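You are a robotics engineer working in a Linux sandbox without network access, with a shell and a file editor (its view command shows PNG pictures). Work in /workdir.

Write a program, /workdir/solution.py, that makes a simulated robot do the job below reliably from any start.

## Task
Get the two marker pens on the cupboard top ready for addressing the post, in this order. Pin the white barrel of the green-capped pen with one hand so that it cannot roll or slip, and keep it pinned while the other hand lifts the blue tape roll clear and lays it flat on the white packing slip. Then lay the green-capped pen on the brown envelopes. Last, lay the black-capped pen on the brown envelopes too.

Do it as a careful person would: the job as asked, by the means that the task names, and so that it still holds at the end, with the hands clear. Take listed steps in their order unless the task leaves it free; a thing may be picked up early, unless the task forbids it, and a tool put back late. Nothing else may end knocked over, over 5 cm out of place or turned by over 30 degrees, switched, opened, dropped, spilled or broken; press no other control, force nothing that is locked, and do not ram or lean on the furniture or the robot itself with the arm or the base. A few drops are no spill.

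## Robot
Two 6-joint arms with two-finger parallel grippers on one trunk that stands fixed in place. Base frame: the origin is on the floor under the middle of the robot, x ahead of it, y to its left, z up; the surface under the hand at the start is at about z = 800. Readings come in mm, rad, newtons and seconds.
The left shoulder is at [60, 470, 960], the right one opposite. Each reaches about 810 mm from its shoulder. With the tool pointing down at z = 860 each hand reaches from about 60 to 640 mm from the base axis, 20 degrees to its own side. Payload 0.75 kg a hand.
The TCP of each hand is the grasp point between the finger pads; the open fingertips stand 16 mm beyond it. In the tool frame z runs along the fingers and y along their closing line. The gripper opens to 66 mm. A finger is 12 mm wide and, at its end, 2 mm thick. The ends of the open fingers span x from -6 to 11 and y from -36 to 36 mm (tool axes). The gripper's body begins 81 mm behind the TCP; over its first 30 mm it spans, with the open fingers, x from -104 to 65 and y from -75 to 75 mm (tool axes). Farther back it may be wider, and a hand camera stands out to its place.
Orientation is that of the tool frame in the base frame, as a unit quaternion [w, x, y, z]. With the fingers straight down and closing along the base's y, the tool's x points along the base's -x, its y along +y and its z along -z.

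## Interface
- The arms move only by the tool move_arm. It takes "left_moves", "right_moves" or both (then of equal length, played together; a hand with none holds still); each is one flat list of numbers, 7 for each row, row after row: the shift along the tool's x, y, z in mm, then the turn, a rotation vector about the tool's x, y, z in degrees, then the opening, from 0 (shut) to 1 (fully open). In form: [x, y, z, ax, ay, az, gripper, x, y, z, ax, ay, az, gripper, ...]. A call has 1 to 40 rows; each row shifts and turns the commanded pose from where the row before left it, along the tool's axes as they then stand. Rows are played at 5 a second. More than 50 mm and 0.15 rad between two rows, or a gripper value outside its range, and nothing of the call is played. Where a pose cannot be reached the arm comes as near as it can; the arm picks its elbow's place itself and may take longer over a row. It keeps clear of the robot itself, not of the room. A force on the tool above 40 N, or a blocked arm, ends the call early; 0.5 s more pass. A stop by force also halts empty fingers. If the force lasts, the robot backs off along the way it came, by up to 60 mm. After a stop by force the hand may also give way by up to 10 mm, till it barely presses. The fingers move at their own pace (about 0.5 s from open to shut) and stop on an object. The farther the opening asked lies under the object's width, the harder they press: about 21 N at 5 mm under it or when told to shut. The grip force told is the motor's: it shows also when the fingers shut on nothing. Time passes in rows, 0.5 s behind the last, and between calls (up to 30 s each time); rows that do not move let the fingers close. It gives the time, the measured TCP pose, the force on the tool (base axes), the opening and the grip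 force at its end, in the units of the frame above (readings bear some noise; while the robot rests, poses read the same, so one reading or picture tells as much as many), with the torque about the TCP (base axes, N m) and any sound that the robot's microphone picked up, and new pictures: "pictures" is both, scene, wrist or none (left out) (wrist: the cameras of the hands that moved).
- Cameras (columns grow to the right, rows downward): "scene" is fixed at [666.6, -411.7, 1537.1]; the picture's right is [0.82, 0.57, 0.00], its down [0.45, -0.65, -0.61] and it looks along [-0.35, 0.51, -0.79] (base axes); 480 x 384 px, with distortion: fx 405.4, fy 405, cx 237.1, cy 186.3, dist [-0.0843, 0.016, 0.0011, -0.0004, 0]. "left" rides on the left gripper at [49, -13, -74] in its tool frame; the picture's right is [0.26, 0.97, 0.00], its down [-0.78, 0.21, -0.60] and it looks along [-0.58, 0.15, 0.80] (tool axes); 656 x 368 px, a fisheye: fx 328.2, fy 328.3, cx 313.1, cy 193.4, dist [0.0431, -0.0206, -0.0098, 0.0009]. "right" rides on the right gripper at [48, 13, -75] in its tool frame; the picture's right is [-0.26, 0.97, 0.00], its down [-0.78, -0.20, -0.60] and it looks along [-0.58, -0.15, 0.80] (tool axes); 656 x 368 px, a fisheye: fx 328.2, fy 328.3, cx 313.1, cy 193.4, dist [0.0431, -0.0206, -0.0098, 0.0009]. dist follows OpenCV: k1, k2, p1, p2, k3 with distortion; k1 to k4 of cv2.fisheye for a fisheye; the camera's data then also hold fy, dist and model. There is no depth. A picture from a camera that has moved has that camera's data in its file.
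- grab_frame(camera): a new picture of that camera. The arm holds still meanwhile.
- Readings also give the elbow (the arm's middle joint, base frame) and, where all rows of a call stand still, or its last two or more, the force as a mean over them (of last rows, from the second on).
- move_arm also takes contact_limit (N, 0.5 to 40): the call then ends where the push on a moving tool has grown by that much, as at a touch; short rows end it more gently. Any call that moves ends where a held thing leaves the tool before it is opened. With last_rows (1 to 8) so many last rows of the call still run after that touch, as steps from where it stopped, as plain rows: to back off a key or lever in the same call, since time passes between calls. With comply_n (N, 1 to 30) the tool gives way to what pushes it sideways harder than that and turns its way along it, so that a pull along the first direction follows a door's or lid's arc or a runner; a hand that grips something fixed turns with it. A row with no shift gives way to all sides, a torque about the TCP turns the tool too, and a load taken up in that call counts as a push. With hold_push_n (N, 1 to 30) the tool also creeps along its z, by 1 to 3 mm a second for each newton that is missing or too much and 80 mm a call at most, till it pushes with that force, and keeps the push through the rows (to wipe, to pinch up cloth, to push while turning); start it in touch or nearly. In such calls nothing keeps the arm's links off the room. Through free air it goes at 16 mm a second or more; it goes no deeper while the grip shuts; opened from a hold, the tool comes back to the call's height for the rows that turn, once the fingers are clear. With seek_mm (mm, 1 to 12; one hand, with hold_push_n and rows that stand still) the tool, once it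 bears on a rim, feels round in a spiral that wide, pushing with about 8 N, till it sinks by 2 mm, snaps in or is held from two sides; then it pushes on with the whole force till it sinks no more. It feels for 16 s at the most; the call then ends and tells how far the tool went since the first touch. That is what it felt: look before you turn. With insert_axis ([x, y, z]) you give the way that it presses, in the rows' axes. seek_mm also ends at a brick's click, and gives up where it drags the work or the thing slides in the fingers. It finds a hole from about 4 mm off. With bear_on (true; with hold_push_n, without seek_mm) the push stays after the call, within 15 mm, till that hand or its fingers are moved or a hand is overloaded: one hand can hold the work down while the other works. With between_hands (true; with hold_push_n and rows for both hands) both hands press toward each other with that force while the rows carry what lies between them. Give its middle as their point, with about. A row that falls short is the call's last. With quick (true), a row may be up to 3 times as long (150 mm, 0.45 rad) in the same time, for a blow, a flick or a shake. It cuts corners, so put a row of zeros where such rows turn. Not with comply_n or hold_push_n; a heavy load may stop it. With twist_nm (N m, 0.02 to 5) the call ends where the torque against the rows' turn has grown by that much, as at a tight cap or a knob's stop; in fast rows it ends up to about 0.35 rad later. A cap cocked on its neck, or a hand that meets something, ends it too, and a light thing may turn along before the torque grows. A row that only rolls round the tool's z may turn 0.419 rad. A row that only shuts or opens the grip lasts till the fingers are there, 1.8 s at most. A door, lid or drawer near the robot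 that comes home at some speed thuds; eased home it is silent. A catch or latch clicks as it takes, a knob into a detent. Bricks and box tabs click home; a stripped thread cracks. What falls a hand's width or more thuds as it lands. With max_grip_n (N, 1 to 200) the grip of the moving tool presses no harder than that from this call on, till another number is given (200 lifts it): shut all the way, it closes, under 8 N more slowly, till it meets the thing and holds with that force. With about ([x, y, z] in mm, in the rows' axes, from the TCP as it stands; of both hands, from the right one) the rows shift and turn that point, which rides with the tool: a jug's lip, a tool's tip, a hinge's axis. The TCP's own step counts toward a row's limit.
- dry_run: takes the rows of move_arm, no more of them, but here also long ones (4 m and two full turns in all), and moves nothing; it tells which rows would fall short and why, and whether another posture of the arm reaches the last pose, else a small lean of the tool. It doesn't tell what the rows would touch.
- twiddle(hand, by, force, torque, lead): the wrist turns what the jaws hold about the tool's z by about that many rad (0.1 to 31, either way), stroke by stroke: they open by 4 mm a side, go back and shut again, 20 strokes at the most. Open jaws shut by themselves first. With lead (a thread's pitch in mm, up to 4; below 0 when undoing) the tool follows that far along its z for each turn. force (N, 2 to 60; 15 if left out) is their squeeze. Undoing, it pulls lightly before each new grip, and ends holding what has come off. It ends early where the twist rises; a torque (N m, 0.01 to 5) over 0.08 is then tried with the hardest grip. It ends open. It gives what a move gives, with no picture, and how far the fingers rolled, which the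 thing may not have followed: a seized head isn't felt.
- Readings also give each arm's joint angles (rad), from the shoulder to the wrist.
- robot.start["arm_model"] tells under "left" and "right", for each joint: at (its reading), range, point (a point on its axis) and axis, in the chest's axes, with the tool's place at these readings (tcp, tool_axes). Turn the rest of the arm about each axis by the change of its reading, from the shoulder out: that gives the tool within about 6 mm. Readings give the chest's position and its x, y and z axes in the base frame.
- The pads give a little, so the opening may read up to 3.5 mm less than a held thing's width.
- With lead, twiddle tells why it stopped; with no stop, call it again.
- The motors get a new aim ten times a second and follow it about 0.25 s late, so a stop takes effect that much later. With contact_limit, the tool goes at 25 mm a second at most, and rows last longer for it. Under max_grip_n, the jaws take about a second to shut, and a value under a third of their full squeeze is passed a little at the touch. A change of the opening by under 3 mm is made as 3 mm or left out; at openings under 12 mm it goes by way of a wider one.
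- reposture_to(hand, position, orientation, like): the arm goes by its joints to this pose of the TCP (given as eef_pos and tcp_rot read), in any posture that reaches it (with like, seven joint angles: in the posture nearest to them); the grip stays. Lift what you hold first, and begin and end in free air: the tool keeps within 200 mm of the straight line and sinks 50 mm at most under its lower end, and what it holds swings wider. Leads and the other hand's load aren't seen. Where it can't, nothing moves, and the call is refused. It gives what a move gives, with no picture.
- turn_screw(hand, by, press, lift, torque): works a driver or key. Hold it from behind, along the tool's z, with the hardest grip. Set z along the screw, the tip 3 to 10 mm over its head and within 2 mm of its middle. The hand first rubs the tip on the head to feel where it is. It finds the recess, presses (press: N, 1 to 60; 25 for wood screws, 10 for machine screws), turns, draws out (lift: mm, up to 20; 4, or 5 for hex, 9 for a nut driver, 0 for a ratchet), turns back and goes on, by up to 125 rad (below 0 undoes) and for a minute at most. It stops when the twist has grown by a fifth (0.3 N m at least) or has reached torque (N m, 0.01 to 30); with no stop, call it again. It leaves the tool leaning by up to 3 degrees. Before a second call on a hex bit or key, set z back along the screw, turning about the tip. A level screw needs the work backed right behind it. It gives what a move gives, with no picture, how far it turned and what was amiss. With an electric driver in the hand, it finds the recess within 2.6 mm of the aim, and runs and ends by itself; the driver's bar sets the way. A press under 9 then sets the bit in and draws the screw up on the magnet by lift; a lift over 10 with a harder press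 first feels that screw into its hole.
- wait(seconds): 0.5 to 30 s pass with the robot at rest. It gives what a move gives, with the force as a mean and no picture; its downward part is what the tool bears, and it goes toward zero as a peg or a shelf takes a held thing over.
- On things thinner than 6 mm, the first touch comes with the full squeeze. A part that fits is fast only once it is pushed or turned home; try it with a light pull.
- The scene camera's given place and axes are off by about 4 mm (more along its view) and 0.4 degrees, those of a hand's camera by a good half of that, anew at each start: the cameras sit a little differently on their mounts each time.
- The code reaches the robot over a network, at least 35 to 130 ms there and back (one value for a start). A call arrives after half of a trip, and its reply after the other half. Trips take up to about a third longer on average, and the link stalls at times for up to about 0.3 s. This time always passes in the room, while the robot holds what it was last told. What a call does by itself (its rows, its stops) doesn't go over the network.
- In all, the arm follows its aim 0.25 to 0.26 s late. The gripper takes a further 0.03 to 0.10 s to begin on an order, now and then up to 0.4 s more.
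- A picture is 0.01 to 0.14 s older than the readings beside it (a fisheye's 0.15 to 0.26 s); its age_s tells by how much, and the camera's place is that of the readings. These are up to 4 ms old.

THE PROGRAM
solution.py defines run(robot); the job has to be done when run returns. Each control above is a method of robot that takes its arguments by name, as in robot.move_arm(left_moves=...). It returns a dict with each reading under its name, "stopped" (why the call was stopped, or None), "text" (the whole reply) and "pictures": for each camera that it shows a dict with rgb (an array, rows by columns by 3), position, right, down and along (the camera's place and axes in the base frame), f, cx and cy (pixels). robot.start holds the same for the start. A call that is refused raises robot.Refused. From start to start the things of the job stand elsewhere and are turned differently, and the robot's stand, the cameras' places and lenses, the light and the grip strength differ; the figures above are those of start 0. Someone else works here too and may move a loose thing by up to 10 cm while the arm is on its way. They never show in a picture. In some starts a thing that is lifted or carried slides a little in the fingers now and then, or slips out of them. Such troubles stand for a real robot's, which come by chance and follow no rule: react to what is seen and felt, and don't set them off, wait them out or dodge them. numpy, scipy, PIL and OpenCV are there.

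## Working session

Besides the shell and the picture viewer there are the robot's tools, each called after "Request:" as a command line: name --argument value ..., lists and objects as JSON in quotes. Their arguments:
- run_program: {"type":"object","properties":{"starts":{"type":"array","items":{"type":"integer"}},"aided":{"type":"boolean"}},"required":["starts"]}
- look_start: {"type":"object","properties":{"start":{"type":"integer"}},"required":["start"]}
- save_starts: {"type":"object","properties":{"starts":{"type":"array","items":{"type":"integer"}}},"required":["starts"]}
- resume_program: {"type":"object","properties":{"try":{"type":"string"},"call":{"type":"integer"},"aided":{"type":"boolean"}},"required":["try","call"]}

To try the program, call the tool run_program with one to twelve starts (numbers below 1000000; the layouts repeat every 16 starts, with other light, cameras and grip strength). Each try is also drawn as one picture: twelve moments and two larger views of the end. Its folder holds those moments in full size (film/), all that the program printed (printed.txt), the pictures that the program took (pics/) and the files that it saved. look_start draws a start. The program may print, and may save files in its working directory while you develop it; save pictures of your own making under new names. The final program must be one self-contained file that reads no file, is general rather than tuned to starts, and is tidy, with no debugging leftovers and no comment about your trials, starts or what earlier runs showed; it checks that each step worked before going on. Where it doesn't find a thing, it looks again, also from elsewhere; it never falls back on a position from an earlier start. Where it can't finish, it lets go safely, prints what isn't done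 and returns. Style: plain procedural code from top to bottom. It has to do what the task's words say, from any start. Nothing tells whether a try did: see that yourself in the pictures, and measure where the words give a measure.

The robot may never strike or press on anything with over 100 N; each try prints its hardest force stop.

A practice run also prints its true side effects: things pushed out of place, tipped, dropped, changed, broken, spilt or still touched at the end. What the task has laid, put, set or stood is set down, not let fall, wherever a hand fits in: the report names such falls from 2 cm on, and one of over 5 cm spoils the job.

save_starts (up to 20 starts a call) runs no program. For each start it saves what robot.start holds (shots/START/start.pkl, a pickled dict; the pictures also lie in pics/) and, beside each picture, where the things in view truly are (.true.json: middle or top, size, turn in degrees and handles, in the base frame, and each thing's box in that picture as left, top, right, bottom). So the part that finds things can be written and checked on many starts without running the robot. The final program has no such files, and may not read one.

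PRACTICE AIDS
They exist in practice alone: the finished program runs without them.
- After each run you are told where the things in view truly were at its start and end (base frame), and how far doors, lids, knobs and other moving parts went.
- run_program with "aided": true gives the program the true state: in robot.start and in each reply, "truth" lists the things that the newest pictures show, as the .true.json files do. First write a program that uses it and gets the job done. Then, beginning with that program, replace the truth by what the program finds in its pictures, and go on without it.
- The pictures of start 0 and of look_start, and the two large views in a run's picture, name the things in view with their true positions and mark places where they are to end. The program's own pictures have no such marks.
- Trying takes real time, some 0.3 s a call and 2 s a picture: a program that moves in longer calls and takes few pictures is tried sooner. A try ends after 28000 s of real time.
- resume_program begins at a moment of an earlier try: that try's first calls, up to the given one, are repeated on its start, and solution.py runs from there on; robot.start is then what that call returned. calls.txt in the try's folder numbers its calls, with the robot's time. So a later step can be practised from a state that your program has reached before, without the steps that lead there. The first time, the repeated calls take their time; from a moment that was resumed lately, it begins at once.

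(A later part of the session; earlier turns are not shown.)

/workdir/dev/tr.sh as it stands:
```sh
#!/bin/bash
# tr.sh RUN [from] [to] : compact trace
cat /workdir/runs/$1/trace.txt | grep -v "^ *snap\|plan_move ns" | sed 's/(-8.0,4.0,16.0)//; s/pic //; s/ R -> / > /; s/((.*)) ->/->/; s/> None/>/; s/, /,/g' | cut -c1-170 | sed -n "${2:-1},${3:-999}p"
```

Request:
run_program --starts '[113,106,102,104]'

```text
start 113: the program ran to its end; ended at 463 s after 339 calls; force stops 0; side effects: none; picture: runs/010_start113/film.png
truly, at the start (base frame, mm): marker pen middle [450.0, 89.0, 809.0], turned 90.0 degrees; masking tape middle [451.0, 148.0, 822.0], turned -89.0 degrees; packing slip middle [557.0, 381.0, 800.0], turned 127.0 degrees; bundle of envelopes middle [510.0, -100.0, 807.0], turned 0.0 degrees; marker pen middle [602.0, 55.0, 809.0], turned -91.0 degrees; sponge middle [490.0, -250.0, 816.0]; right packing cupboard door middle [357.0, -103.0, 640.0], turned to 0.0 degrees (shut 0.0, open 108.0)
truly, at the end (base frame, mm): marker pen middle [495.0, -89.0, 823.0], turned 1.0 degrees; masking tape middle [556.0, 384.0, 813.0], turned -30.0 degrees; packing slip middle [557.0, 381.0, 800.0], turned 127.0 degrees; bundle of envelopes middle [506.0, -106.0, 807.0], turned 0.0 degrees; marker pen middle [512.0, -133.0, 823.0], turned -179.0 degrees; sponge middle [490.0, -250.0, 816.0]; right packing cupboard door middle [357.0, -103.0, 640.0], turned to 0.0 degrees (shut 0.0, open 108.0)
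truly, parts that move: right packing cupboard door turns from 0 (shut) to 108 (open) degrees: 0 at the start, 0 to 0 on the way, 0 at the end; spray bottle trigger turns from 0 (shut) to 20 (open) degrees: -0 at the start, -0 to -0 on the way, -0 at the end; left packing cupboard door turns from 0 (shut) to 108 (open) degrees: 0 at the start, 0 to 0 on the way, 0 at the end
Done: pin the green-capped pen
Done: lay the tape roll on the packing slip
Done: lay the green-capped pen on the envelopes
Done: lay the black-capped pen on the envelopes

start 106: the program ran to its end; ended at 299 s after 211 calls; force stops 0; side effects: none; picture: runs/010_start106/film.png
truly, at the start (base frame, mm): marker pen middle [450.0, -111.0, 809.0], turned 90.0 degrees; masking tape middle [451.0, -52.0, 822.0], turned -89.0 degrees; packing slip middle [553.0, 216.0, 800.0], turned 107.0 degrees; bundle of envelopes middle [499.0, -303.0, 807.0], turned -171.0 degrees; marker pen middle [679.0, -133.0, 809.0], turned 51.0 degrees; sponge middle [490.0, -450.0, 816.0]; spray bottle trigger middle [730.0, -453.0, 1025.0], turned to -0.0 degrees (shut 0.0, open 20.0); spray bottle middle [730.0, -490.0, 935.0], turned -90.0 degrees; right packing cupboard door middle [357.0, -303.0, 640.0], turned to 0.0 degrees (shut 0.0, open 108.0); left packing cupboard door middle [357.0, 243.0, 640.0], turned to 0.0 degrees (shut 0.0, open 108.0)
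truly, at the end (base frame, mm): marker pen middle [483.0, -276.0, 823.0], turned 11.0 degrees; masking tape middle [552.0, 218.0, 813.0], turned -62.0 degrees; packing slip middle [553.0, 216.0, 800.0], turned 107.0 degrees; bundle of envelopes middle [499.0, -303.0, 807.0], turned -171.0 degrees; marker pen middle [522.0, -318.0, 823.0], turned 20.0 degrees; left packing cupboard door middle [357.0, 243.0, 640.0], turned to 0.0 degrees (shut 0.0, open 108.0); sponge middle [490.0, -450.0, 816.0]; right packing cupboard door middle [357.0, -303.0, 640.0], turned to 0.0 degrees (shut 0.0, open 108.0)
truly, parts that move: spray bottle trigger turns from 0 (shut) to 20 (open) degrees: -0 at the start, -0 to -0 on the way, -0 at the end; right packing cupboard door turns from 0 (shut) to 108 (open) degrees: 0 at the start, 0 to 0 on the way, 0 at the end; left packing cupboard door turns from 0 (shut) to 108 (open) degrees: 0 at the start, 0 to 0 on the way, 0 at the end
Done: pin the green-capped pen
Done: lay the tape roll on the packing slip
Done: lay the green-capped pen on the envelopes
Done: lay the black-capped pen on the envelopes

start 102: the program ran to its end; ended at 403 s after 272 calls; force stops 0; side effects: none; picture: runs/010_start102/film.png
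truly, at the start (base frame, mm): marker pen middle [400.0, -11.0, 809.0], turned 90.0 degrees; masking tape middle [401.0, 48.0, 822.0], turned -89.0 degrees; packing slip middle [566.0, 275.0, 800.0], turned 83.0 degrees; bundle of envelopes middle [485.0, -188.0, 807.0], turned 177.0 degrees; marker pen middle [544.0, -44.0, 809.0], turned -116.0 degrees; sponge middle [440.0, -350.0, 816.0]; right packing cupboard door middle [307.0, -203.0, 640.0], turned to 0.0 degrees (shut 0.0, open 108.0); left packing cupboard door middle [307.0, 343.0, 640.0], turned to 0.0 degrees (shut 0.0, open 108.0); spray bottle trigger middle [680.0, -353.0, 1025.0], turned to -0.0 degrees (shut 0.0, open 20.0); packing tape roll middle [720.0, 306.0, 872.0], turned -90.0 degrees
truly, at the end (base frame, mm): marker pen middle [468.0, -189.0, 822.0], turned -8.0 degrees; masking tape middle [565.0, 276.0, 813.0], turned -54.0 degrees; packing slip middle [567.0, 275.0, 800.0], turned 83.0 degrees; bundle of envelopes middle [477.0, -194.0, 807.0], turned 176.0 degrees; marker pen middle [521.0, -218.0, 823.0], turned 179.0 degrees; sponge middle [440.0, -350.0, 816.0]; right packing cupboard door middle [307.0, -203.0, 640.0], turned to 0.0 degrees (shut 0.0, open 108.0); left packing cupboard door middle [307.0, 343.0, 640.0], turned to 0.0 degrees (shut 0.0, open 108.0)
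truly, parts that move: right packing cupboard door turns from 0 (shut) to 108 (open) degrees: 0 at the start, 0 to 0 on the way, 0 at the end; left packing cupboard door turns from 0 (shut) to 108 (open) degrees: 0 at the start, 0 to 0 on the way, 0 at the end; spray bottle trigger turns from 0 (shut) to 20 (open) degrees: -0 at the start, -0 to -0 on the way, -0 at the end
Done: pin the green-capped pen
Done: lay the tape roll on the packing slip
Done: lay the green-capped pen on the envelopes
Done: lay the black-capped pen on the envelopes

start 104: the program ran to its end; ended at 483 s after 337 calls; force stops 0; side effects: none; picture: runs/010_start104/film.png
truly, at the start (base frame, mm): marker pen middle [400.0, 39.0, 809.0], turned 90.0 degrees; masking tape middle [401.0, 98.0, 822.0], turned -89.0 degrees; packing slip middle [533.0, 216.0, 800.0], turned 46.0 degrees; bundle of envelopes middle [436.0, -144.0, 807.0], turned 180.0 degrees; marker pen middle [600.0, -5.0, 809.0], turned 149.0 degrees; sponge middle [440.0, -300.0, 816.0]; right packing cupboard door middle [307.0, -153.0, 640.0], turned to 0.0 degrees (shut 0.0, open 108.0); packing tape roll middle [720.0, 356.0, 872.0], turned -90.0 degrees
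truly, at the end (base frame, mm): marker pen middle [431.0, -167.0, 823.0], turned -3.0 degrees; masking tape middle [527.0, 220.0, 813.0], turned -82.0 degrees; packing slip middle [533.0, 216.0, 800.0], turned 46.0 degrees; bundle of envelopes middle [436.0, -144.0, 807.0], turned 180.0 degrees; marker pen middle [453.0, -114.0, 823.0], turned -180.0 degrees; sponge middle [440.0, -300.0, 816.0]; right packing cupboard door middle [307.0, -153.0, 640.0], turned to 0.0 degrees (shut 0.0, open 108.0); left packing cupboard door middle [307.0, 393.0, 640.0], turned to 0.0 degrees (shut 0.0, open 108.0)
truly, parts that move: right packing cupboard door turns from 0 (shut) to 108 (open) degrees: 0 at the start, 0 to 0 on the way, 0 at the end; left packing cupboard door turns from 0 (shut) to 108 (open) degrees: 0 at the start, 0 to 0 on the way, 0 at the end; spray bottle trigger turns from 0 (shut) to 20 (open) degrees: -0 at the start, -0 to -0 on the way, -0 at the end
Done: pin the green-capped pen
Done: lay the tape roll on the packing slip
Done: lay the green-capped pen on the envelopes
The black-capped pen slipped out of the fingers.
Done: lay the black-capped pen on the envelopes
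```

```bash
cd /workdir; dev/tr.sh 010_start113
```

```text
survey  {
 find tape {
  travel left [230,200,1020] > @[229.2,200.4,1019.9] [180,0,0] F[3,-3,7] w65.9 t4 #3
  travel right [230,-200,1020] > @[228.6,-202.2,1020.0] [180,0,0] F[1,2,-1] w65.9 t7 #6
  search tape None 220.0 (10.0) -> <[452,158,822] y0 s0.70> 
 } find -> 
 find envelopes {
  search envelopes None 220.0 (0.0) -> <[510,-78,807] y176 s0.71> 
 } find -> 
 find slip {
  search slip None 220.0 (0.0) -> <[558,386,800] y128 s0.74> 
 } find -> 
 find black {
  search black None 220.0 (0.0) -> <[602,58,809] y268 s0.87> 
 } find -> 
 find green [452,158,822] 110.0 ease=0.2 {
  search green [452,158,822] 110.0 (0.0) -> <[450,88,809] y88 s0.52> 
 } find -> 
} survey -> 
pin_green_pen  {
 take green [right off-36 turn0 pitch30 slant[0,0] ] {
  travel right [462,72,920] > @[450.1,59.9,917.5] [88,29,0] F[-19,-21,-2] w65.9 t16 #14
  search green [450,88,809] 170.0  -> <[452,90,813] y92 s0.74> 
  fit green <[452,90,813] y92 s0.74> -> <[452,93,811] y93 a0.89> 
  creep right [454,49,848] > True @[453.7,50.3,847.9] [94,30,0] F[-19,-19,0] w65.9 t24 #22
   search green [452,93,809] 22.0 [-10,0,10] (1.6) -> <[444,81,799] y93 s0.47> 
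   fit green <[444,81,799] y93 s0.47> -> <[445,84,806] y95 a0.83> 
  confirm right green -> True 
  creep right [449,40,836] > True @[445.6,37.6,816.1] [95,28,1] F[20,22,-4] w45.8 t26 #24
  press_down right 2 -> 815.2 @[451.5,40.7,815.2] [95,30,-1] F[4,2,8] w46.4 t30 #25
  creep right [449,40,836] > True @[448.6,41.1,836.9] [96,30,0] F[13,16,-7] w46.1 t36 #31
  creep right [449,40,820] > True @[450.2,40.2,818.4] [95,30,0] F[-6,-7,4] w46.1 t42 #38
  grip right 0 -> @[450.1,40.2,818.2] [95,30,0] F[-2,-2,5] w15.7 t44 #39
 } take -> True 
 press_down right 5 bear_on=True -> 817.9 @[451.5,42.3,817.9] [95,31,-1] F[5,3,9] w15.7 t48 #40
} pin_green_pen -> 
lay_tape  {
 plan_move left tape -> (0.8,[left off47 turn-90 pitch0 slant[105,0] <[558,386,812] y180>])  (0s)
 take tape [left off47 turn-90 pitch0 slant[105,0] <[558,386,812] y180>] {
  travel left [490,182,926] > @[488.5,180.7,925.8] [15,0,0] F[-17,10,-3] w65.9 t57 #43
  search tape [452,158,822] 170.0  -> <[454,152,816] y0 s0.93> 
  fit tape <[454,152,816] y0 s0.93> -> <[455,151,817] y0 a0.90 l8> 
  creep left [441,197,851] > True @[441.6,195.7,851.0] [15,-4,-7] F[3,-1,5] w65.9 t64 #52
   search tape [455,151,817] 22.0 [-6,4,14] (0.0) -> <[449,151,817] y0 s0.71> 
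   fit tape <[449,151,817] y0 s0.71> -> <[449,150,818] y0 a0.92 l9> 
  confirm left tape -> True 
  creep left [435,195,839] > True @[434.1,194.4,839.7] [15,-4,-8] F[4,-2,5] w46.1 t66 #55
  creep left [435,195,821] > True @[435.0,195.1,821.4] [16,-4,-8] F[2,-2,5] w46.1 t69 #58
  grip left 0 -> @[435.0,195.3,820.0] [15,-4,-8] F[-6,4,5] w15.4 t71 #59
 } take -> True 
 calibrate <[452,158,822] y0 s0.70> <[449,150,818] y0 a0.92 l9> -> 
 bring tape [left off47 turn-90 pitch0 slant[105,0] <[558,386,812] y180>] slip {
  creep left [435,195,866] > True @[434.5,195.6,864.7] [15,-5,-8] F[-1,-1,-10] w15.4 t77 #66
  carry left [511,392,866] > True @[511.0,392.6,882.3] [75,0,0] F[-16,2,-1] w15.4 t84 #70
  has_moved slip {
   search slip [557,382,800] 130.0 (0.0) -> <[557,386,800] y308 s0.47> 
  } has_moved -> False 
  creep left [511,392,836] > True @[510.4,390.6,835.3] [75,0,0] F[2,-2,5] w15.4 t90 #78
  press_down left 2 -> 823.3 @[511.7,391.2,823.3] [75,0,0] F[1,-1,6] w15.4 t99 #80
  grip left 32.0 -> @[509.1,391.5,823.0] [75,0,0] F[4,-2,2] w32.3 t102 #82
  creep left [512,391,853] > True @[512.3,389.8,852.0] [75,0,0] F[-1,2,-8] w32.3 t106 #87
 } bring -> True 
 tape_miss left {
  travel left [555,427,916] > @[555.2,426.0,917.2] [75,0,0] F[-16,1,-1] w65.9 t110 #90
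  search tape [557,382,812] 170.0  -> <[555,384,804] y0 s0.98> 
  fit tape <[555,384,804] y0 s0.98> -> <[555,386,808] y0 a0.93 l1> 
  travel left [230,200,1020] > @[229.5,200.3,1020.7] [180,0,0] F[-7,9,-6] w65.9 t116 #94
  has_moved slip {
   search slip [557,382,800] 130.0 (0.0) -> <[557,386,800] y308 s0.32> 
  } has_moved -> False 
  search tape [555,386,808] 170.0 (0.0) -> <[557,390,812] y0 s0.98> 
  calibrate <[555,386,812] y0 s0.98> <[557,382,812] y0> -> 
 } tape_miss -> 4.1 
} lay_tape -> 
unpin  {
 grip right 32.0 -> @[450.0,42.0,815.4] [95,30,0] F[-10,-10,5] w31.4 t119 #98
 creep right [452,44,848] > True @[452.1,43.6,847.3] [95,31,-1] F[9,9,-6] w31.7 t126 #105
} unpin -> 
lay_pen green {
 plan_move right green -> (4.8,[right off0 turn180 pitch-30 slant[0,6] <[511,-66,823] y356>])  (1s)
 take green [right off0 turn180 pitch-30 slant[0,6] <[511,-66,823] y356>] {
  travel right [433,-6,885] > @[432.0,-6.4,881.7] [275,-30,6] F[16,16,-3] w65.6 t139 #110
  search green [445,84,809] 170.0  -> <[443,72,825] y92 s0.85> 
  fit green <[443,72,825] y92 s0.85> -> <[446,83,814] y94 a0.80> 
  creep right [445,79,852] > True @[443.2,78.7,849.2] [274,-30,6] F[-19,-21,0] w65.6 t147 #116
   search green [446,83,809] 22.0 [-10,0,10] (1.6) -> <[450,103,799] y94 s0.69> 
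   fit green <[450,103,799] y94 s0.69> -> <[452,100,796] y94 a0.78> 
  confirm right green -> True 
  creep right [451,95,840] > True @[446.2,91.2,837.7] [274,-30,6] F[-21,-25,0] w45.8 t149 #119
  press_down right 2 -> 820.2 @[448.1,93.0,820.2] [274,-31,6] F[11,11,8] w45.4 t158 #121
  creep right [451,95,841] > True @[446.8,90.6,842.2] [275,-30,6] F[23,29,-4] w45.8 t165 #127
  creep right [451,95,825] > True @[447.0,90.4,819.7] [274,-30,6] F[14,18,7] w46.1 t171 #133
  grip right 0 -> @[447.3,90.2,819.6] [274,-30,6] F[-11,-14,1] w15.4 t172 #134
 } take -> True 
 bring green [right off0 turn180 pitch-30 slant[0,6] <[511,-66,823] y356>] envelopes {
  creep right [447,90,866] > True @[443.4,86.2,865.2] [275,-30,6] F[24,29,-2] w15.4 t180 #142
  carry right [507,-66,866] > True @[507.2,-66.5,869.7] [176,-30,0] F[16,21,-4] w15.4 t188 #146
  has_moved envelopes {
   search envelopes [509,-84,807] 130.0 (0.0) -> <[509,-74,807] y0 s0.55> 
  } has_moved -> False 
  creep right [507,-66,848] > True @[505.2,-66.7,848.2] [176,-30,1] F[-6,-6,4] w15.4 t192 #152
  press_down right 2 -> 832.7 @[507.2,-64.7,832.7] [176,-30,0] F[-5,-4,7] w15.4 t202 #154
  grip right 32.0 -> @[505.7,-64.6,831.6] [177,-30,0] F[-4,-6,2] w31.4 t204 #156
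  creep right [507,-65,863] > True @[506.2,-66.3,860.2] [176,-30,0] F[1,-2,-8] w31.4 t210 #162
 } bring -> True 
 check_envelopes right green {
  travel right [384,-59,885] > @[387.7,-58.5,890.8] [176,-31,0] F[9,17,-3] w65.6 t212 #164
  search envelopes [509,-84,807] 170.0  -> <[503,-110,799] y4 s0.63> 
  search green [505,-92,823] 120.0  -> <[491,-62,825] y356 s0.85> 
  fit green <[491,-62,825] y356 s0.85> -> <[494,-63,819] y356 a0.81> 
 } check_envelopes -> 
 rests_on_envelopes green -> False 
 plan_move right green -> (0.6,[right off0 turn0 pitch20 slant[0,0] <[502,-93,823] y4>])  (0s)
 take green [right off0 turn0 pitch20 slant[0,0] <[502,-93,823] y4>] {
  travel right [498,-78,935] > @[497.1,-77.5,937.1] [356,20,0] F[-3,-4,2] w65.6 t224 #168
  search green [494,-65,823] 170.0  -> <[500,-65,825] y356 s0.89> 
  fit green <[500,-65,825] y356 s0.89> -> <[502,-65,823] y357 a0.82> 
  creep right [496,-64,863] > True @[494.9,-64.5,863.2] [357,20,0] F[-8,-7,2] w65.6 t230 #173
   search green [502,-65,823] 22.0 [4,14,24] (6.2) -> <[504,-63,833] y357 s0.73> 
   fit green <[504,-63,833] y357 s0.73> -> <[506,-64,828] y357 a0.87> 
  confirm right green -> True 
  creep right [500,-63,851] > True @[499.1,-64.9,851.3] [357,20,0] F[-15,-16,1] w31.4 t232 #175
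  press_down right 2 -> 828.7 @[502.9,-61.5,828.7] [357,21,0] F[2,4,8] w31.4 t241 #177
  creep right [500,-63,849] > True @[500.8,-61.9,847.0] [357,20,0] F[11,11,-6] w31.4 t246 #182
  creep right [500,-63,833] > True @[501.1,-62.7,831.7] [357,20,0] F[-13,-14,2] w31.4 t251 #188
  grip right 0 -> @[501.4,-63.0,831.6] [357,20,0] F[-6,-6,3] w15.7 t253 #189
 } take -> True 
 bring green [right off0 turn0 pitch20 slant[0,0] <[502,-93,823] y4>] None {
  creep right [501,-63,864] > True @[501.6,-62.3,860.1] [357,20,0] F[0,1,-10] w15.7 t259 #195
  carry right [496,-94,864] > True @[495.7,-94.2,868.2] [364,20,0] F[17,18,-3] w15.7 t262 #199
  creep right [496,-94,847] > True @[497.2,-93.1,847.1] [364,20,0] F[4,3,5] w15.7 t268 #205
  press_down right 2 -> 831.3 @[498.2,-92.4,831.3] [364,21,1] F[1,0,7] w15.7 t277 #207
  grip right 32.0 -> @[496.4,-92.9,830.5] [364,20,1] F[-2,-2,0] w31.7 t279 #209
  creep right [498,-92,861] > True @[499.0,-91.4,861.6] [364,21,1] F[0,-2,-8] w31.7 t284 #215
 } bring -> True 
 check_envelopes right green {
  travel right [533,-127,948] > @[532.8,-125.9,947.4] [364,20,1] F[1,1,-8] w65.6 t287 #217
  search envelopes [503,-111,807] 170.0  -> <[505,-117,811] y4 s0.76> 
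  search green [504,-99,823] 120.0  -> <[488,-99,825] y4 s0.86> 
  fit green <[488,-99,825] y4 s0.86> -> <[495,-100,830] y3 a0.81> 
 } check_envelopes -> 
 rests_on_envelopes green -> True 
} lay_pen -> 
lay_pen black {
 plan_move right black -> (19.5,[right off45 turn0 pitch-39 slant[-30,12] <[492,-144,823] y184>])  (1s)
 plan_move left black -> (8.5,[left off0 turn0 pitch36 slant[10,6] <[445,49,809] y240>])  (1s)
 plan_move right black -> (17.4,[right off15 turn0 pitch-46 slant[-40,12] <[445,14,809] y200>])  (1s)
 travel right [230,-200,1020] > @[226.7,-198.8,1025.9] [180,0,-1] F[3,6,2] w65.6 t301 #221
 take black [left off0 turn0 pitch36 slant[10,6] <[445,49,809] y240>] {
  travel left [599,79,919] > @[597.8,80.7,917.3] [279,36,6] F[-9,5,2] w65.9 t308 #224
  search black [601,52,809] 170.0  -> <[605,56,801] y268 s0.92> 
  fit black <[605,56,801] y268 s0.92> -> <[605,54,802] y269 a0.85> 
  creep left [602,63,848] > True @[602.0,63.1,847.9] [279,36,6] F[-4,3,4] w65.9 t314 #229
   search black [605,54,809] 22.0 [-10,0,10] (4.7) -> <[601,56,809] y269 s0.92> 
   fit black <[601,56,809] y269 s0.92> -> <[601,55,802] y269 a0.86> 
  confirm left black -> True 
  creep left [599,65,836] > True @[596.6,66.5,825.4] [279,35,5] F[18,-10,0] w49.9 t316 #231
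  press_down left 2 -> 812.3 @[599.9,64.3,812.3] [279,36,6] F[-13,8,7] w50.6 t325 #233
  creep left [599,65,833] > True @[598.7,62.9,834.6] [279,37,6] F[16,-9,-7] w49.9 t330 #239
  creep left [599,65,817] > True @[597.7,64.2,815.9] [279,36,6] F[2,-1,5] w49.9 t336 #245
  grip left 0 -> @[598.1,63.8,816.0] [279,36,6] F[-9,5,4] w15.4 t338 #246
 } take -> True 
 bring black [left off0 turn0 pitch36 slant[10,6] <[445,49,809] y240>] {
  creep left [598,64,862] > True @[598.0,64.2,858.4] [279,36,6] F[30,-16,-4] w15.7 t345 #254
  carry left [449,57,862] > True @[448.8,56.2,866.4] [240,36,0] F[22,-14,-3] w15.7 t351 #258
  creep left [449,57,831] > True @[450.9,57.4,831.2] [240,36,0] F[-10,8,3] w15.7 t357 #265
  press_down left 2 -> 814.7 @[452.0,54.6,814.7] [240,36,1] F[-4,5,7] w15.7 t366 #267
  grip left 32.0 -> @[451.9,56.2,813.4] [240,36,0] F[-7,4,1] w31.7 t368 #269
  creep left [452,55,845] > True @[451.8,54.4,844.7] [240,37,1] F[16,-13,-6] w31.7 t374 #275
 } bring -> True 
 plan_move right black -> (4.9,[right off0 turn0 pitch-20 slant[0,0] <[507,-143,823] y184>])  (1s)
 travel left [230,200,1020] > @[230.1,200.8,1020.1] [180,0,0] F[8,-11,2] w65.6 t382 #279
 take black [right off0 turn0 pitch-20 slant[0,0] <[507,-143,823] y184>] {
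  travel right [396,-10,892] > @[395.5,-10.3,892.9] [240,-20,0] F[13,18,-1] w65.6 t387 #283
  search black [445,49,809] 170.0  -> <[451,43,813] y244 s0.76> 
  fit black <[451,43,813] y244 s0.76> -> <[448,39,808] y244 a0.79> 
  creep right [447,38,850] > True @[446.4,35.0,848.1] [244,-19,0] F[7,10,3] w65.6 t394 #288
   search black [448,39,809] 22.0 [-10,0,10] (4.3) -> <[458,47,799] y244 s0.53> 
   fit black <[458,47,799] y244 s0.53> -> <[449,35,802] y244 a0.72> 
  confirm right black -> True 
  creep right [448,33,838] > True @[447.5,32.6,835.6] [244,-20,0] F[8,10,3] w45.8 t396 #292
  press_down right 2 -> 816.7 @[450.0,34.6,816.7] [244,-21,0] F[-2,-1,7] w45.4 t405 #294
  creep right [448,33,837] > True @[448.4,34.0,837.9] [244,-20,0] F[11,15,-5] w45.8 t411 #300
  creep right [448,33,821] > True @[447.8,33.6,822.0] [244,-20,0] F[-11,-13,3] w45.8 t416 #305
  grip right 0 -> @[447.9,33.5,821.0] [244,-20,0] F[-16,-21,0] w15.7 t418 #306
 } take -> True 
 bring black [right off0 turn0 pitch-20 slant[0,0] <[507,-143,823] y184>] envelopes {
  creep right [448,34,867] > True @[448.1,33.4,863.8] [244,-20,0] F[-2,-2,-7] w15.7 t425 #313
  carry right [506,-143,867] > True @[505.7,-143.5,870.2] [184,-20,0] F[5,3,-7] w15.7 t431 #317
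  has_moved envelopes {
   search envelopes [505,-113,807] 130.0 (0.0) -> <[505,-85,807] y0 s0.57> 
  } has_moved -> False 
  creep right [506,-143,848] > True @[505.2,-142.0,848.6] [184,-20,0] F[-6,-6,3] w15.7 t436 #323
  press_down right 2 -> 834.1 @[508.1,-139.5,834.1] [184,-20,-1] F[0,0,8] w15.7 t445 #325
  grip right 32.0 -> @[506.2,-141.6,833.5] [184,-20,0] F[-4,-4,0] w31.7 t447 #327
  creep right [508,-140,864] > True @[508.1,-139.1,864.4] [184,-20,-1] F[-1,-2,-8] w31.7 t453 #333
 } bring -> True 
 check_envelopes right black {
  travel right [391,-107,895] > @[392.9,-105.3,901.5] [185,-21,-1] F[12,14,-2] w65.6 t456 #335
  search envelopes [505,-113,807] 170.0  -> <[499,-113,799] y4 s0.66> 
  search green [489,-96,823] 120.0  -> <[487,-94,825] y4 s0.87> 
  fit green <[487,-94,825] y4 s0.87> -> <[490,-93,819] y3 a0.82> 
  search black [501,-143,823] 120.0  -> <[511,-139,825] y184 s0.72> 
  fit black <[511,-139,825] y184 s0.72> -> <[525,-142,814] y182 a0.58> 
 } check_envelopes -> 
 rests_on_envelopes black -> True 
} lay_pen -> 
rests_on_envelopes green -> True 
withdraw  {
 travel right [230,-200,1020] > @[227.8,-199.7,1020.2] [180,0,0] F[8,11,2] w65.6 t463 #339
} withdraw -> 
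```

View /workdir/runs/010_start113/film.png

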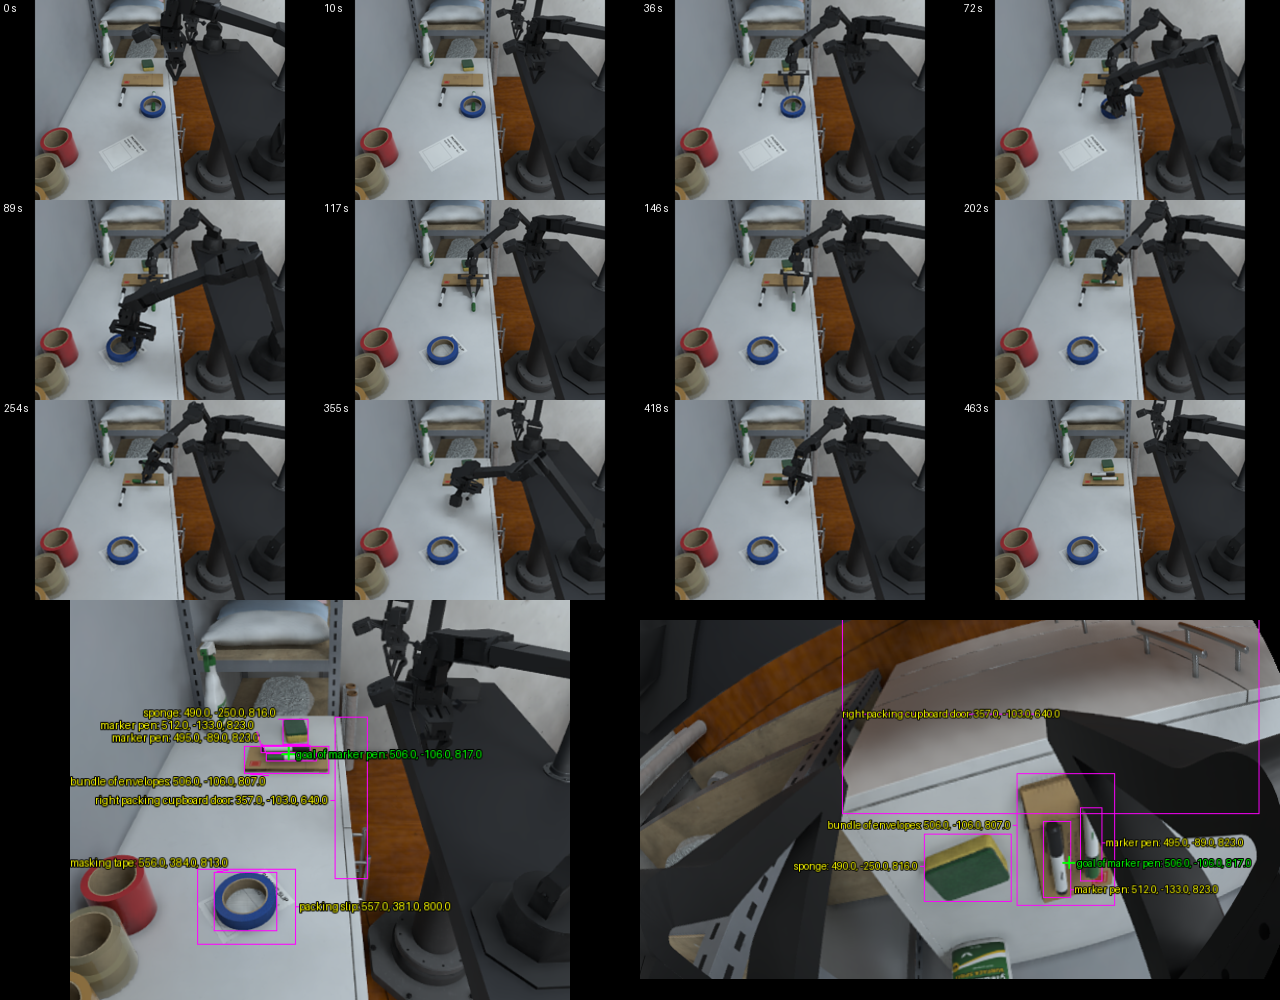

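```bash
cd /workdir; dev/tr.sh 010_start102 | awk '/^lay_pen green/{f=1} f' | grep -v "creep\|grip "; echo ------; dev/tr.sh 010_start104 | awk '/^lay_pen green/{f=1} f' | grep -v "creep\|grip "
```

```text
lay_pen green {
 plan_move right green -> (1.8,[right off0 turn180 pitch-10 slant[0,0] <[487,-170,823] y356>])  (1s)
 take green [right off0 turn180 pitch-10 slant[0,0] <[487,-170,823] y356>] {
  travel right [381,-65,904] > @[379.6,-63.1,905.1] [274,-10,0] F[13,17,-1] w65.7 t142 #103
  search green [391,-4,809] 170.0  -> <[405,-10,813] y92 s0.89> 
  fit green <[405,-10,813] y92 s0.89> -> <[405,-7,806] y92 a0.80> 
   search green [405,-7,809] 22.0 [-10,0,10] (1.6) -> <[405,9,799] y92 s0.68> 
   fit green <[405,9,799] y92 s0.68> -> <[403,5,795] y92 a0.71> 
  confirm right green -> True 
  press_down right 2 -> 817.9 @[406.2,9.9,817.9] [272,-11,1] F[1,0,8] w45.4 t161 #114
 } take -> True 
 bring green [right off0 turn180 pitch-10 slant[0,0] <[487,-170,823] y356>] envelopes {
  carry right [487,-170,869] > True @[488.5,-171.7,876.2] [176,-10,0] F[18,13,-3] w15.6 t190 #138
  has_moved envelopes {
   search envelopes [486,-187,807] 130.0 (0.0) -> <[484,-191,807] y176 s0.55> 
  } has_moved -> False 
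  press_down right 2 -> 838.5 @[487.9,-170.0,838.5] [176,-10,0] F[1,0,7] w15.8 t209 #147
 } bring -> True 
 check_envelopes right green {
  travel right [390,-165,913] > @[389.7,-165.2,916.1] [176,-11,0] F[11,10,1] w65.7 t221 #157
  search envelopes [486,-187,807] 170.0  -> <[496,-183,811] y0 s0.67> 
  search green [497,-166,823] 120.0  -> <[485,-174,825] y356 s0.78> 
  fit green <[485,-174,825] y356 s0.78> -> <[478,-172,831] y355 a0.78> 
 } check_envelopes -> 
 rests_on_envelopes green -> True 
} lay_pen -> 
lay_pen black {
 plan_move right black -> (8.3,[right off30 turn0 pitch-20 slant[0,6] <[496,-217,823] y180>])  (1s)
 plan_move left black -> (12.2,[left off0 turn180 pitch-39 slant[30,-12] <[391,-4,809] y280>])  (1s)
 plan_move right black -> (3.5,[right off0 turn0 pitch-30 slant[-10,6] <[391,-39,809] y240>])  (1s)
 take black [right off30 turn0 pitch-20 slant[0,6] <[496,-217,823] y180>] {
  travel right [495,-102,890] > @[493.6,-96.8,892.6] [245,-20,6] F[4,5,4] w65.7 t234 #161
  search black [548,-43,809] 170.0  -> <[548,-41,813] y248 s0.84> 
  fit black <[548,-41,813] y248 s0.84> -> <[549,-40,804] y247 a0.84> 
   search black [549,-40,809] 22.0 [-10,0,10] (4.3) -> <[545,-38,809] y247 s0.79> 
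   fit black <[545,-38,809] y247 s0.79> -> <[539,-49,815] y248 a0.73> 
  confirm right black -> True 
  press_down right 2 -> 817.6 @[537.3,-70.5,817.6] [248,-20,6] F[-13,-9,7] w46.0 t254 #174
 } take -> True 
 bring black [right off30 turn0 pitch-20 slant[0,6] <[496,-217,823] y180>] envelopes {
  carry right [464,-217,868] > True @[462.9,-218.4,876.7] [180,-20,0] F[9,9,-3] w19.0 t282 #198
  has_moved envelopes {
   search envelopes [496,-181,807] 130.0 (0.0) -> <[482,-191,807] y176 s0.43> 
  } has_moved -> False 
  press_down right 2 -> 839.6 @[465.2,-217.5,839.6] [180,-20,0] F[-1,0,8] w19.0 t297 #207
 } bring -> True 
 check_envelopes right black {
  travel right [382,-166,895] > @[380.6,-166.7,895.4] [181,-20,0] F[10,12,-3] w65.9 t308 #217
  search envelopes [496,-181,807] 170.0  -> <[530,-173,799] y4 s0.48> 
  search green [512,-162,823] 120.0  -> <[486,-168,825] y356 s0.68> 
  fit green <[486,-168,825] y356 s0.68> -> <[472,-166,833] y357 a0.81> 
  search black [530,-209,823] 120.0  -> <[530,-219,825] y180 s0.58> 
  fit black <[530,-219,825] y180 s0.58> -> <[528,-222,824] y180 a0.73> 
 } check_envelopes -> 
 rests_on_envelopes black -> False 
 plan_move right black -> (8.3,[right off-55 turn180 pitch29 slant[0,0] <[532,-206,823] y184>])  (2s)
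 plan_move left black -> (inf,None)  (1s)
 plan_move right black -> (1.0,[right off0 turn180 pitch10 slant[-10,0] <[391,-74,809] y180>])  (0s)
 take black [right off-55 turn180 pitch29 slant[0,0] <[532,-206,823] y184>] {
  travel right [515,-232,935] > @[514.9,-233.9,937.3] [360,29,0] F[3,2,7] w65.9 t326 #221
  search black [528,-219,823] 170.0  -> <[528,-223,825] y180 s0.74> 
  fit black <[528,-223,825] y180 s0.74> -> <[525,-224,825] y181 a0.67> 
   search black [525,-224,823] 22.0 [4,14,24] (3.2) -> <[515,-226,823] y181 s0.51> 
   fit black <[515,-226,823] y181 s0.51> -> <[515,-223,823] y180 a0.74> 
  confirm right black -> True 
  press_down right 2 -> 831.6 @[567.2,-220.9,831.6] [360,30,1] F[1,0,8] w31.9 t343 #229
 } take -> True 
 bring black [right off-55 turn180 pitch29 slant[0,0] <[532,-206,823] y184>] None {
  carry right [579,-203,866] > True @[579.1,-200.4,888.1] [364,29,0] F[-18,-10,0] w15.8 t365 #251
  press_down right 2 -> 833.5 @[579.8,-202.6,833.5] [364,29,0] F[-2,-2,7] w15.8 t379 #258
 } bring -> True 
 check_envelopes right black {
  travel right [538,-185,951] > @[540.8,-184.3,957.3] [364,30,0] F[17,11,0] w65.7 t390 #268
  search envelopes [530,-170,807] 170.0  -> <[488,-194,799] y0 s0.65> 
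  search green [430,-187,823] 120.0  -> <[476,-187,825] y356 s0.92> 
  fit green <[476,-187,825] y356 s0.92> -> <[477,-186,818] y354 a0.88> 
  search black [490,-230,823] 120.0  -> <[536,-216,825] y180 s0.74> 
  fit black <[536,-216,825] y180 s0.74> -> <[533,-216,824] y181 a0.66> 
 } check_envelopes -> 
 rests_on_envelopes black -> True 
} lay_pen -> 
rests_on_envelopes green -> True 
withdraw  {
 travel right [230,-200,1020] > @[229.1,-201.8,1023.4] [180,0,0] F[5,6,5] w65.7 t403 #272
} withdraw -> 
------
lay_pen green {
 plan_move right green -> (2.5,[right off0 turn180 pitch-20 slant[0,0] <[438,-164,823] y0>])  (1s)
 take green [right off0 turn180 pitch-20 slant[0,0] <[438,-164,823] y0>] {
  travel right [389,-35,892] > @[389.3,-34.9,892.8] [272,-20,0] F[15,17,-2] w65.6 t135 #102
  search green [400,41,809] 170.0  -> <[400,43,825] y92 s0.87> 
  fit green <[400,43,825] y92 s0.87> -> <[402,49,814] y90 a0.82> 
   search green [402,49,809] 22.0 [-10,0,10] (1.6) -> <[404,61,809] y90 s0.71> 
   fit green <[404,61,809] y90 s0.71> -> <[405,56,807] y91 a0.79> 
  confirm right green -> True 
  press_down right 2 -> 819.2 @[406.8,58.0,819.2] [271,-21,1] F[7,7,9] w45.2 t155 #114
 } take -> True 
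 bring green [right off0 turn180 pitch-20 slant[0,0] <[438,-164,823] y0>] envelopes {
  carry right [437,-164,866] > True @[437.1,-164.5,876.8] [180,-20,0] F[13,14,-3] w15.6 t184 #139
  has_moved envelopes {
   search envelopes [438,-146,807] 130.0 (0.0) -> <[428,-152,807] y0 s0.66> 
  } has_moved -> False 
  press_down right 2 -> 834.5 @[437.2,-161.8,834.5] [180,-20,-1] F[-1,1,7] w15.6 t199 #148
 } bring -> True 
 check_envelopes right green {
  travel right [325,-132,895] > @[324.7,-132.1,897.0] [180,-21,0] F[8,14,-2] w65.6 t210 #158
  search envelopes [438,-146,807] 170.0  -> <[448,-136,799] y4 s0.68> 
  search green [448,-154,823] 120.0  -> <[436,-156,825] y0 s0.86> 
  fit green <[436,-156,825] y0 s0.86> -> <[433,-156,823] y0 a0.83> 
 } check_envelopes -> 
 rests_on_envelopes green -> True 
} lay_pen -> 
lay_pen black {
 plan_move right black -> (16.0,[right off0 turn0 pitch-46 slant[30,-12] <[446,-112,823] y184>])  (1s)
 plan_move left black -> (5.3,[left off0 turn0 pitch-46 slant[0,0] <[400,-29,809] y160>])  (1s)
 plan_move right black -> (12.1,[right off0 turn0 pitch-46 slant[30,-12] <[400,-29,809] y180>])  (1s)
 travel right [230,-200,1020] > @[227.9,-199.0,1015.7] [180,0,0] F[-1,1,-9] w65.6 t217 #160
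 take black [left off0 turn0 pitch-46 slant[0,0] <[400,-29,809] y160>] {
  travel left [505,40,885] > @[506.4,42.0,885.5] [148,-46,0] F[13,-15,-6] w66.0 t223 #165
  search black [600,-4,809] 170.0  -> <[608,-8,813] y148 s0.63> 
  fit black <[608,-8,813] y148 s0.63> -> <[600,-3,812] y149 a0.66> 
   search black [600,-3,809] 22.0 [-10,0,10] (2.6) -> <[596,-1,819] y149 s0.45> 
   fit black <[596,-1,819] y149 s0.45> -> <[592,1,817] y149 a0.72> 
  confirm left black -> True 
  press_down left 2 -> 818.6 @[591.2,-1.5,818.6] [148,-46,0] F[-12,12,8] w45.6 t244 #177
 } take -> True 
 bring black [left off0 turn0 pitch-46 slant[0,0] <[400,-29,809] y160>] {
   STOP #193 stopped in row 2 (left hand): the held thing left the tool; the commanded pose is now the measured one
  find black [585,6,800] {
   travel left [230,200,1020] > @[229.0,200.5,1019.9] [180,0,0] F[8,-11,2] w65.6 t269 #198
   search black [585,6,800] 220.0 (0.0) -> <[587,-10,809] y148 s0.80> 
  } find -> 
 } bring -> False 
 plan_move right black -> (15.5,[right off0 turn180 pitch36 slant[40,12] <[446,-112,823] y184>])  (1s)
 plan_move left black -> (5.1,[left off15 turn180 pitch36 slant[10,0] <[400,-29,809] y160>])  (1s)
 plan_move right black -> (12.1,[right off0 turn0 pitch-46 slant[30,-12] <[400,-29,809] y180>])  (1s)
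 take black [left off15 turn180 pitch36 slant[10,0] <[400,-29,809] y160>] {
  travel left [577,18,918] > @[573.6,17.0,913.9] [-22,35,0] F[-23,21,-2] w65.6 t283 #202
  search black [597,-4,809] 170.0  -> <[599,-4,813] y144 s0.95> 
  fit black <[599,-4,813] y144 s0.95> -> <[599,-5,805] y146 a0.91> 
   search black [599,-5,809] 22.0 [-10,0,10] (2.6) -> <[597,-5,809] y146 s0.75> 
   fit black <[597,-5,809] y146 s0.75> -> <[597,-3,807] y147 a0.92> 
  confirm left black -> True 
  press_down left 2 -> 814.8 @[578.0,6.4,814.8] [-23,36,0] F[-3,3,8] w50.4 t301 #213
 } take -> True 
 bring black [left off15 turn180 pitch36 slant[10,0] <[400,-29,809] y160>] {
  carry left [377,-21,861] > True @[376.0,-20.7,870.0] [-20,36,0] F[8,-20,-5] w18.4 t328 #238
  press_down left 2 -> 814.2 @[378.5,-25.3,814.2] [-21,36,0] F[-2,1,8] w18.0 t344 #247
 } bring -> True 
 plan_move right black -> (1.8,[right off0 turn180 pitch10 slant[0,0] <[446,-112,823] y184>])  (0s)
 travel left [230,200,1020] > @[230.6,201.2,1019.0] [180,0,0] F[9,-12,6] w66.0 t365 #259
 take black [right off0 turn180 pitch10 slant[0,0] <[446,-112,823] y184>] {
  travel right [418,-50,919] > @[418.2,-50.1,918.2] [340,10,0] F[18,23,1] w65.6 t373 #263
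  search black [400,-29,809] 170.0  -> <[396,-37,813] y160 s0.85> 
  fit black <[396,-37,813] y160 s0.85> -> <[397,-37,806] y161 a0.71> 
   search black [397,-37,809] 22.0 [-10,0,10] (2.8) -> <[385,-41,799] y161 s-0.10> 
   fit black <[385,-41,799] y161 s-0.10> -> <[384,-43,775] y159 a-0.89> 
  confirm right black -> False 
 } take -> False 
 plan_move right black -> (1.7,[right off0 turn180 pitch10 slant[0,0] <[446,-112,823] y184>])  (0s)
 take black [right off0 turn180 pitch10 slant[0,0] <[446,-112,823] y184>] {
  travel right [415,-57,919] > @[416.7,-54.2,918.6] [341,10,0] F[-2,-2,-8] w65.6 t385 #274
  search black [397,-37,809] 170.0  -> <[453,-21,801] y160 s0.56> 
  find black [397,-37,809] {
   travel right [230,-200,1020] > @[227.4,-201.4,1020.0] [180,0,0] F[8,12,5] w65.6 t395 #278
   search black [397,-37,809] 220.0 (0.0) -> <[449,-37,809] y156 s0.74> 
  } find -> 
 } take -> False 
 plan_move right black -> (3.0,[right off0 turn180 pitch10 slant[0,6] <[446,-112,823] y184>])  (1s)
 take black [right off0 turn180 pitch10 slant[0,6] <[446,-112,823] y184>] {
  travel right [471,-63,917] > @[471.8,-59.7,919.7] [337,10,7] F[5,5,6] w65.6 t404 #282
  search black [459,-31,809] 170.0  -> <[457,-31,813] y160 s0.84> 
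  fit black <[457,-31,813] y160 s0.84> -> <[458,-28,805] y160 a0.66> 
   search black [458,-28,809] 22.0 [-10,0,10] (2.8) -> <[448,-22,799] y160 s0.59> 
   fit black <[448,-22,799] y160 s0.59> -> <[455,-26,803] y161 a0.75> 
  confirm right black -> True 
  press_down right 2 -> 819.1 @[449.5,-25.9,819.1] [340,10,6] F[0,2,7] w45.6 t422 #293
 } take -> True 
 bring black [right off0 turn180 pitch10 slant[0,6] <[446,-112,823] y184>] envelopes {
  carry right [442,-112,870] > True @[442.2,-113.6,879.3] [364,10,0] F[7,7,-5] w15.2 t445 #315
  has_moved envelopes {
   search envelopes [448,-142,807] 130.0 (0.0) -> <[428,-154,807] y0 s0.69> 
  } has_moved -> False 
  press_down right 2 -> 837.6 @[444.5,-110.8,837.6] [364,10,0] F[1,1,7] w15.6 t461 #324
 } bring -> True 
 check_envelopes right black {
  travel right [501,-155,941] > @[500.1,-152.1,945.1] [364,11,1] F[-8,-7,-8] w65.6 t470 #333
  search envelopes [448,-142,807] 170.0  -> <[434,-148,799] y4 s0.75> 
  search green [419,-168,823] 120.0  -> <[431,-168,825] y0 s0.86> 
  fit green <[431,-168,825] y0 s0.86> -> <[431,-169,819] y-0 a0.83> 
  search black [432,-118,823] 120.0  -> <[452,-118,825] y184 s0.81> 
  fit black <[452,-118,825] y184 s0.81> -> <[451,-115,817] y183 a0.45> 
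 } check_envelopes -> 
 rests_on_envelopes black -> True 
} lay_pen -> 
rests_on_envelopes green -> True 
withdraw  {
 travel right [230,-200,1020] > @[226.8,-201.2,1023.4] [180,0,0] F[4,8,5] w65.6 t483 #337
} withdraw -> 
```

```bash
cd /workdir; ls runs/010_start102/pics | grep png | tr '\n' ' '; cat dev/m.py; ls runs/010_start102 runs/010_start102/film
```

```text
000_left.png 000_right.png 000_scene.png 003_scene.png 004_scene.png 005_scene.png 006_scene.png 007_scene.png 013_right.png 021_right.png 048_left.png 056_left.png 079_scene.png 103_left.png 108_scene.png 109_scene.png 124_right.png 131_right.png 164_scene.png 185_right.png 190_right.png 196_right.png 230_scene.png 250_right.png 255_right.png 259_right.png 305_right.png import sys
from PIL import Image, ImageDraw
# usage: m.py out cols scale files...
out,cols,sc=sys.argv[1],int(sys.argv[2]),float(sys.argv[3]); fs=sys.argv[4:]
ims=[Image.open(f).convert('RGB') for f in fs]
ims=[i.resize((int(i.width*sc),int(i.height*sc)),Image.BICUBIC) for i in ims]
w=max(i.width for i in ims);h=max(i.height for i in ims)
W=Image.new('RGB',(w*cols,h*((len(ims)+cols-1)//cols)))
for k,(i,f) in enumerate(zip(ims,fs)):
    ImageDraw.Draw(i).text((4,4),'/'.join(f.split('/')[-3:]).replace('pics/','').replace('.png',''),fill=(255,0,255))
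    W.paste(i,((k%cols)*w,(k//cols)*h))
W.save(out)
runs/010_start102:
calls.txt
film
film.png
pics
printed.txt
solution.py
trace.txt

runs/010_start102/film:
00_0s.png
01_5s.png
02_24s.png
03_63s.png
04_86s.png
05_104s.png
06_122s.png
07_157s.png
08_190s.png
09_269s.png
10_338s.png
11_403s.png
```

```bash
cd /workdir; P=runs/010_start102/pics; python dev/m.py dev/v.png 2 1 $P/185_right.png $P/190_right.png $P/196_right.png $P/250_right.png $P/255_right.png $P/305_right.png
```

```text
(no output)
```

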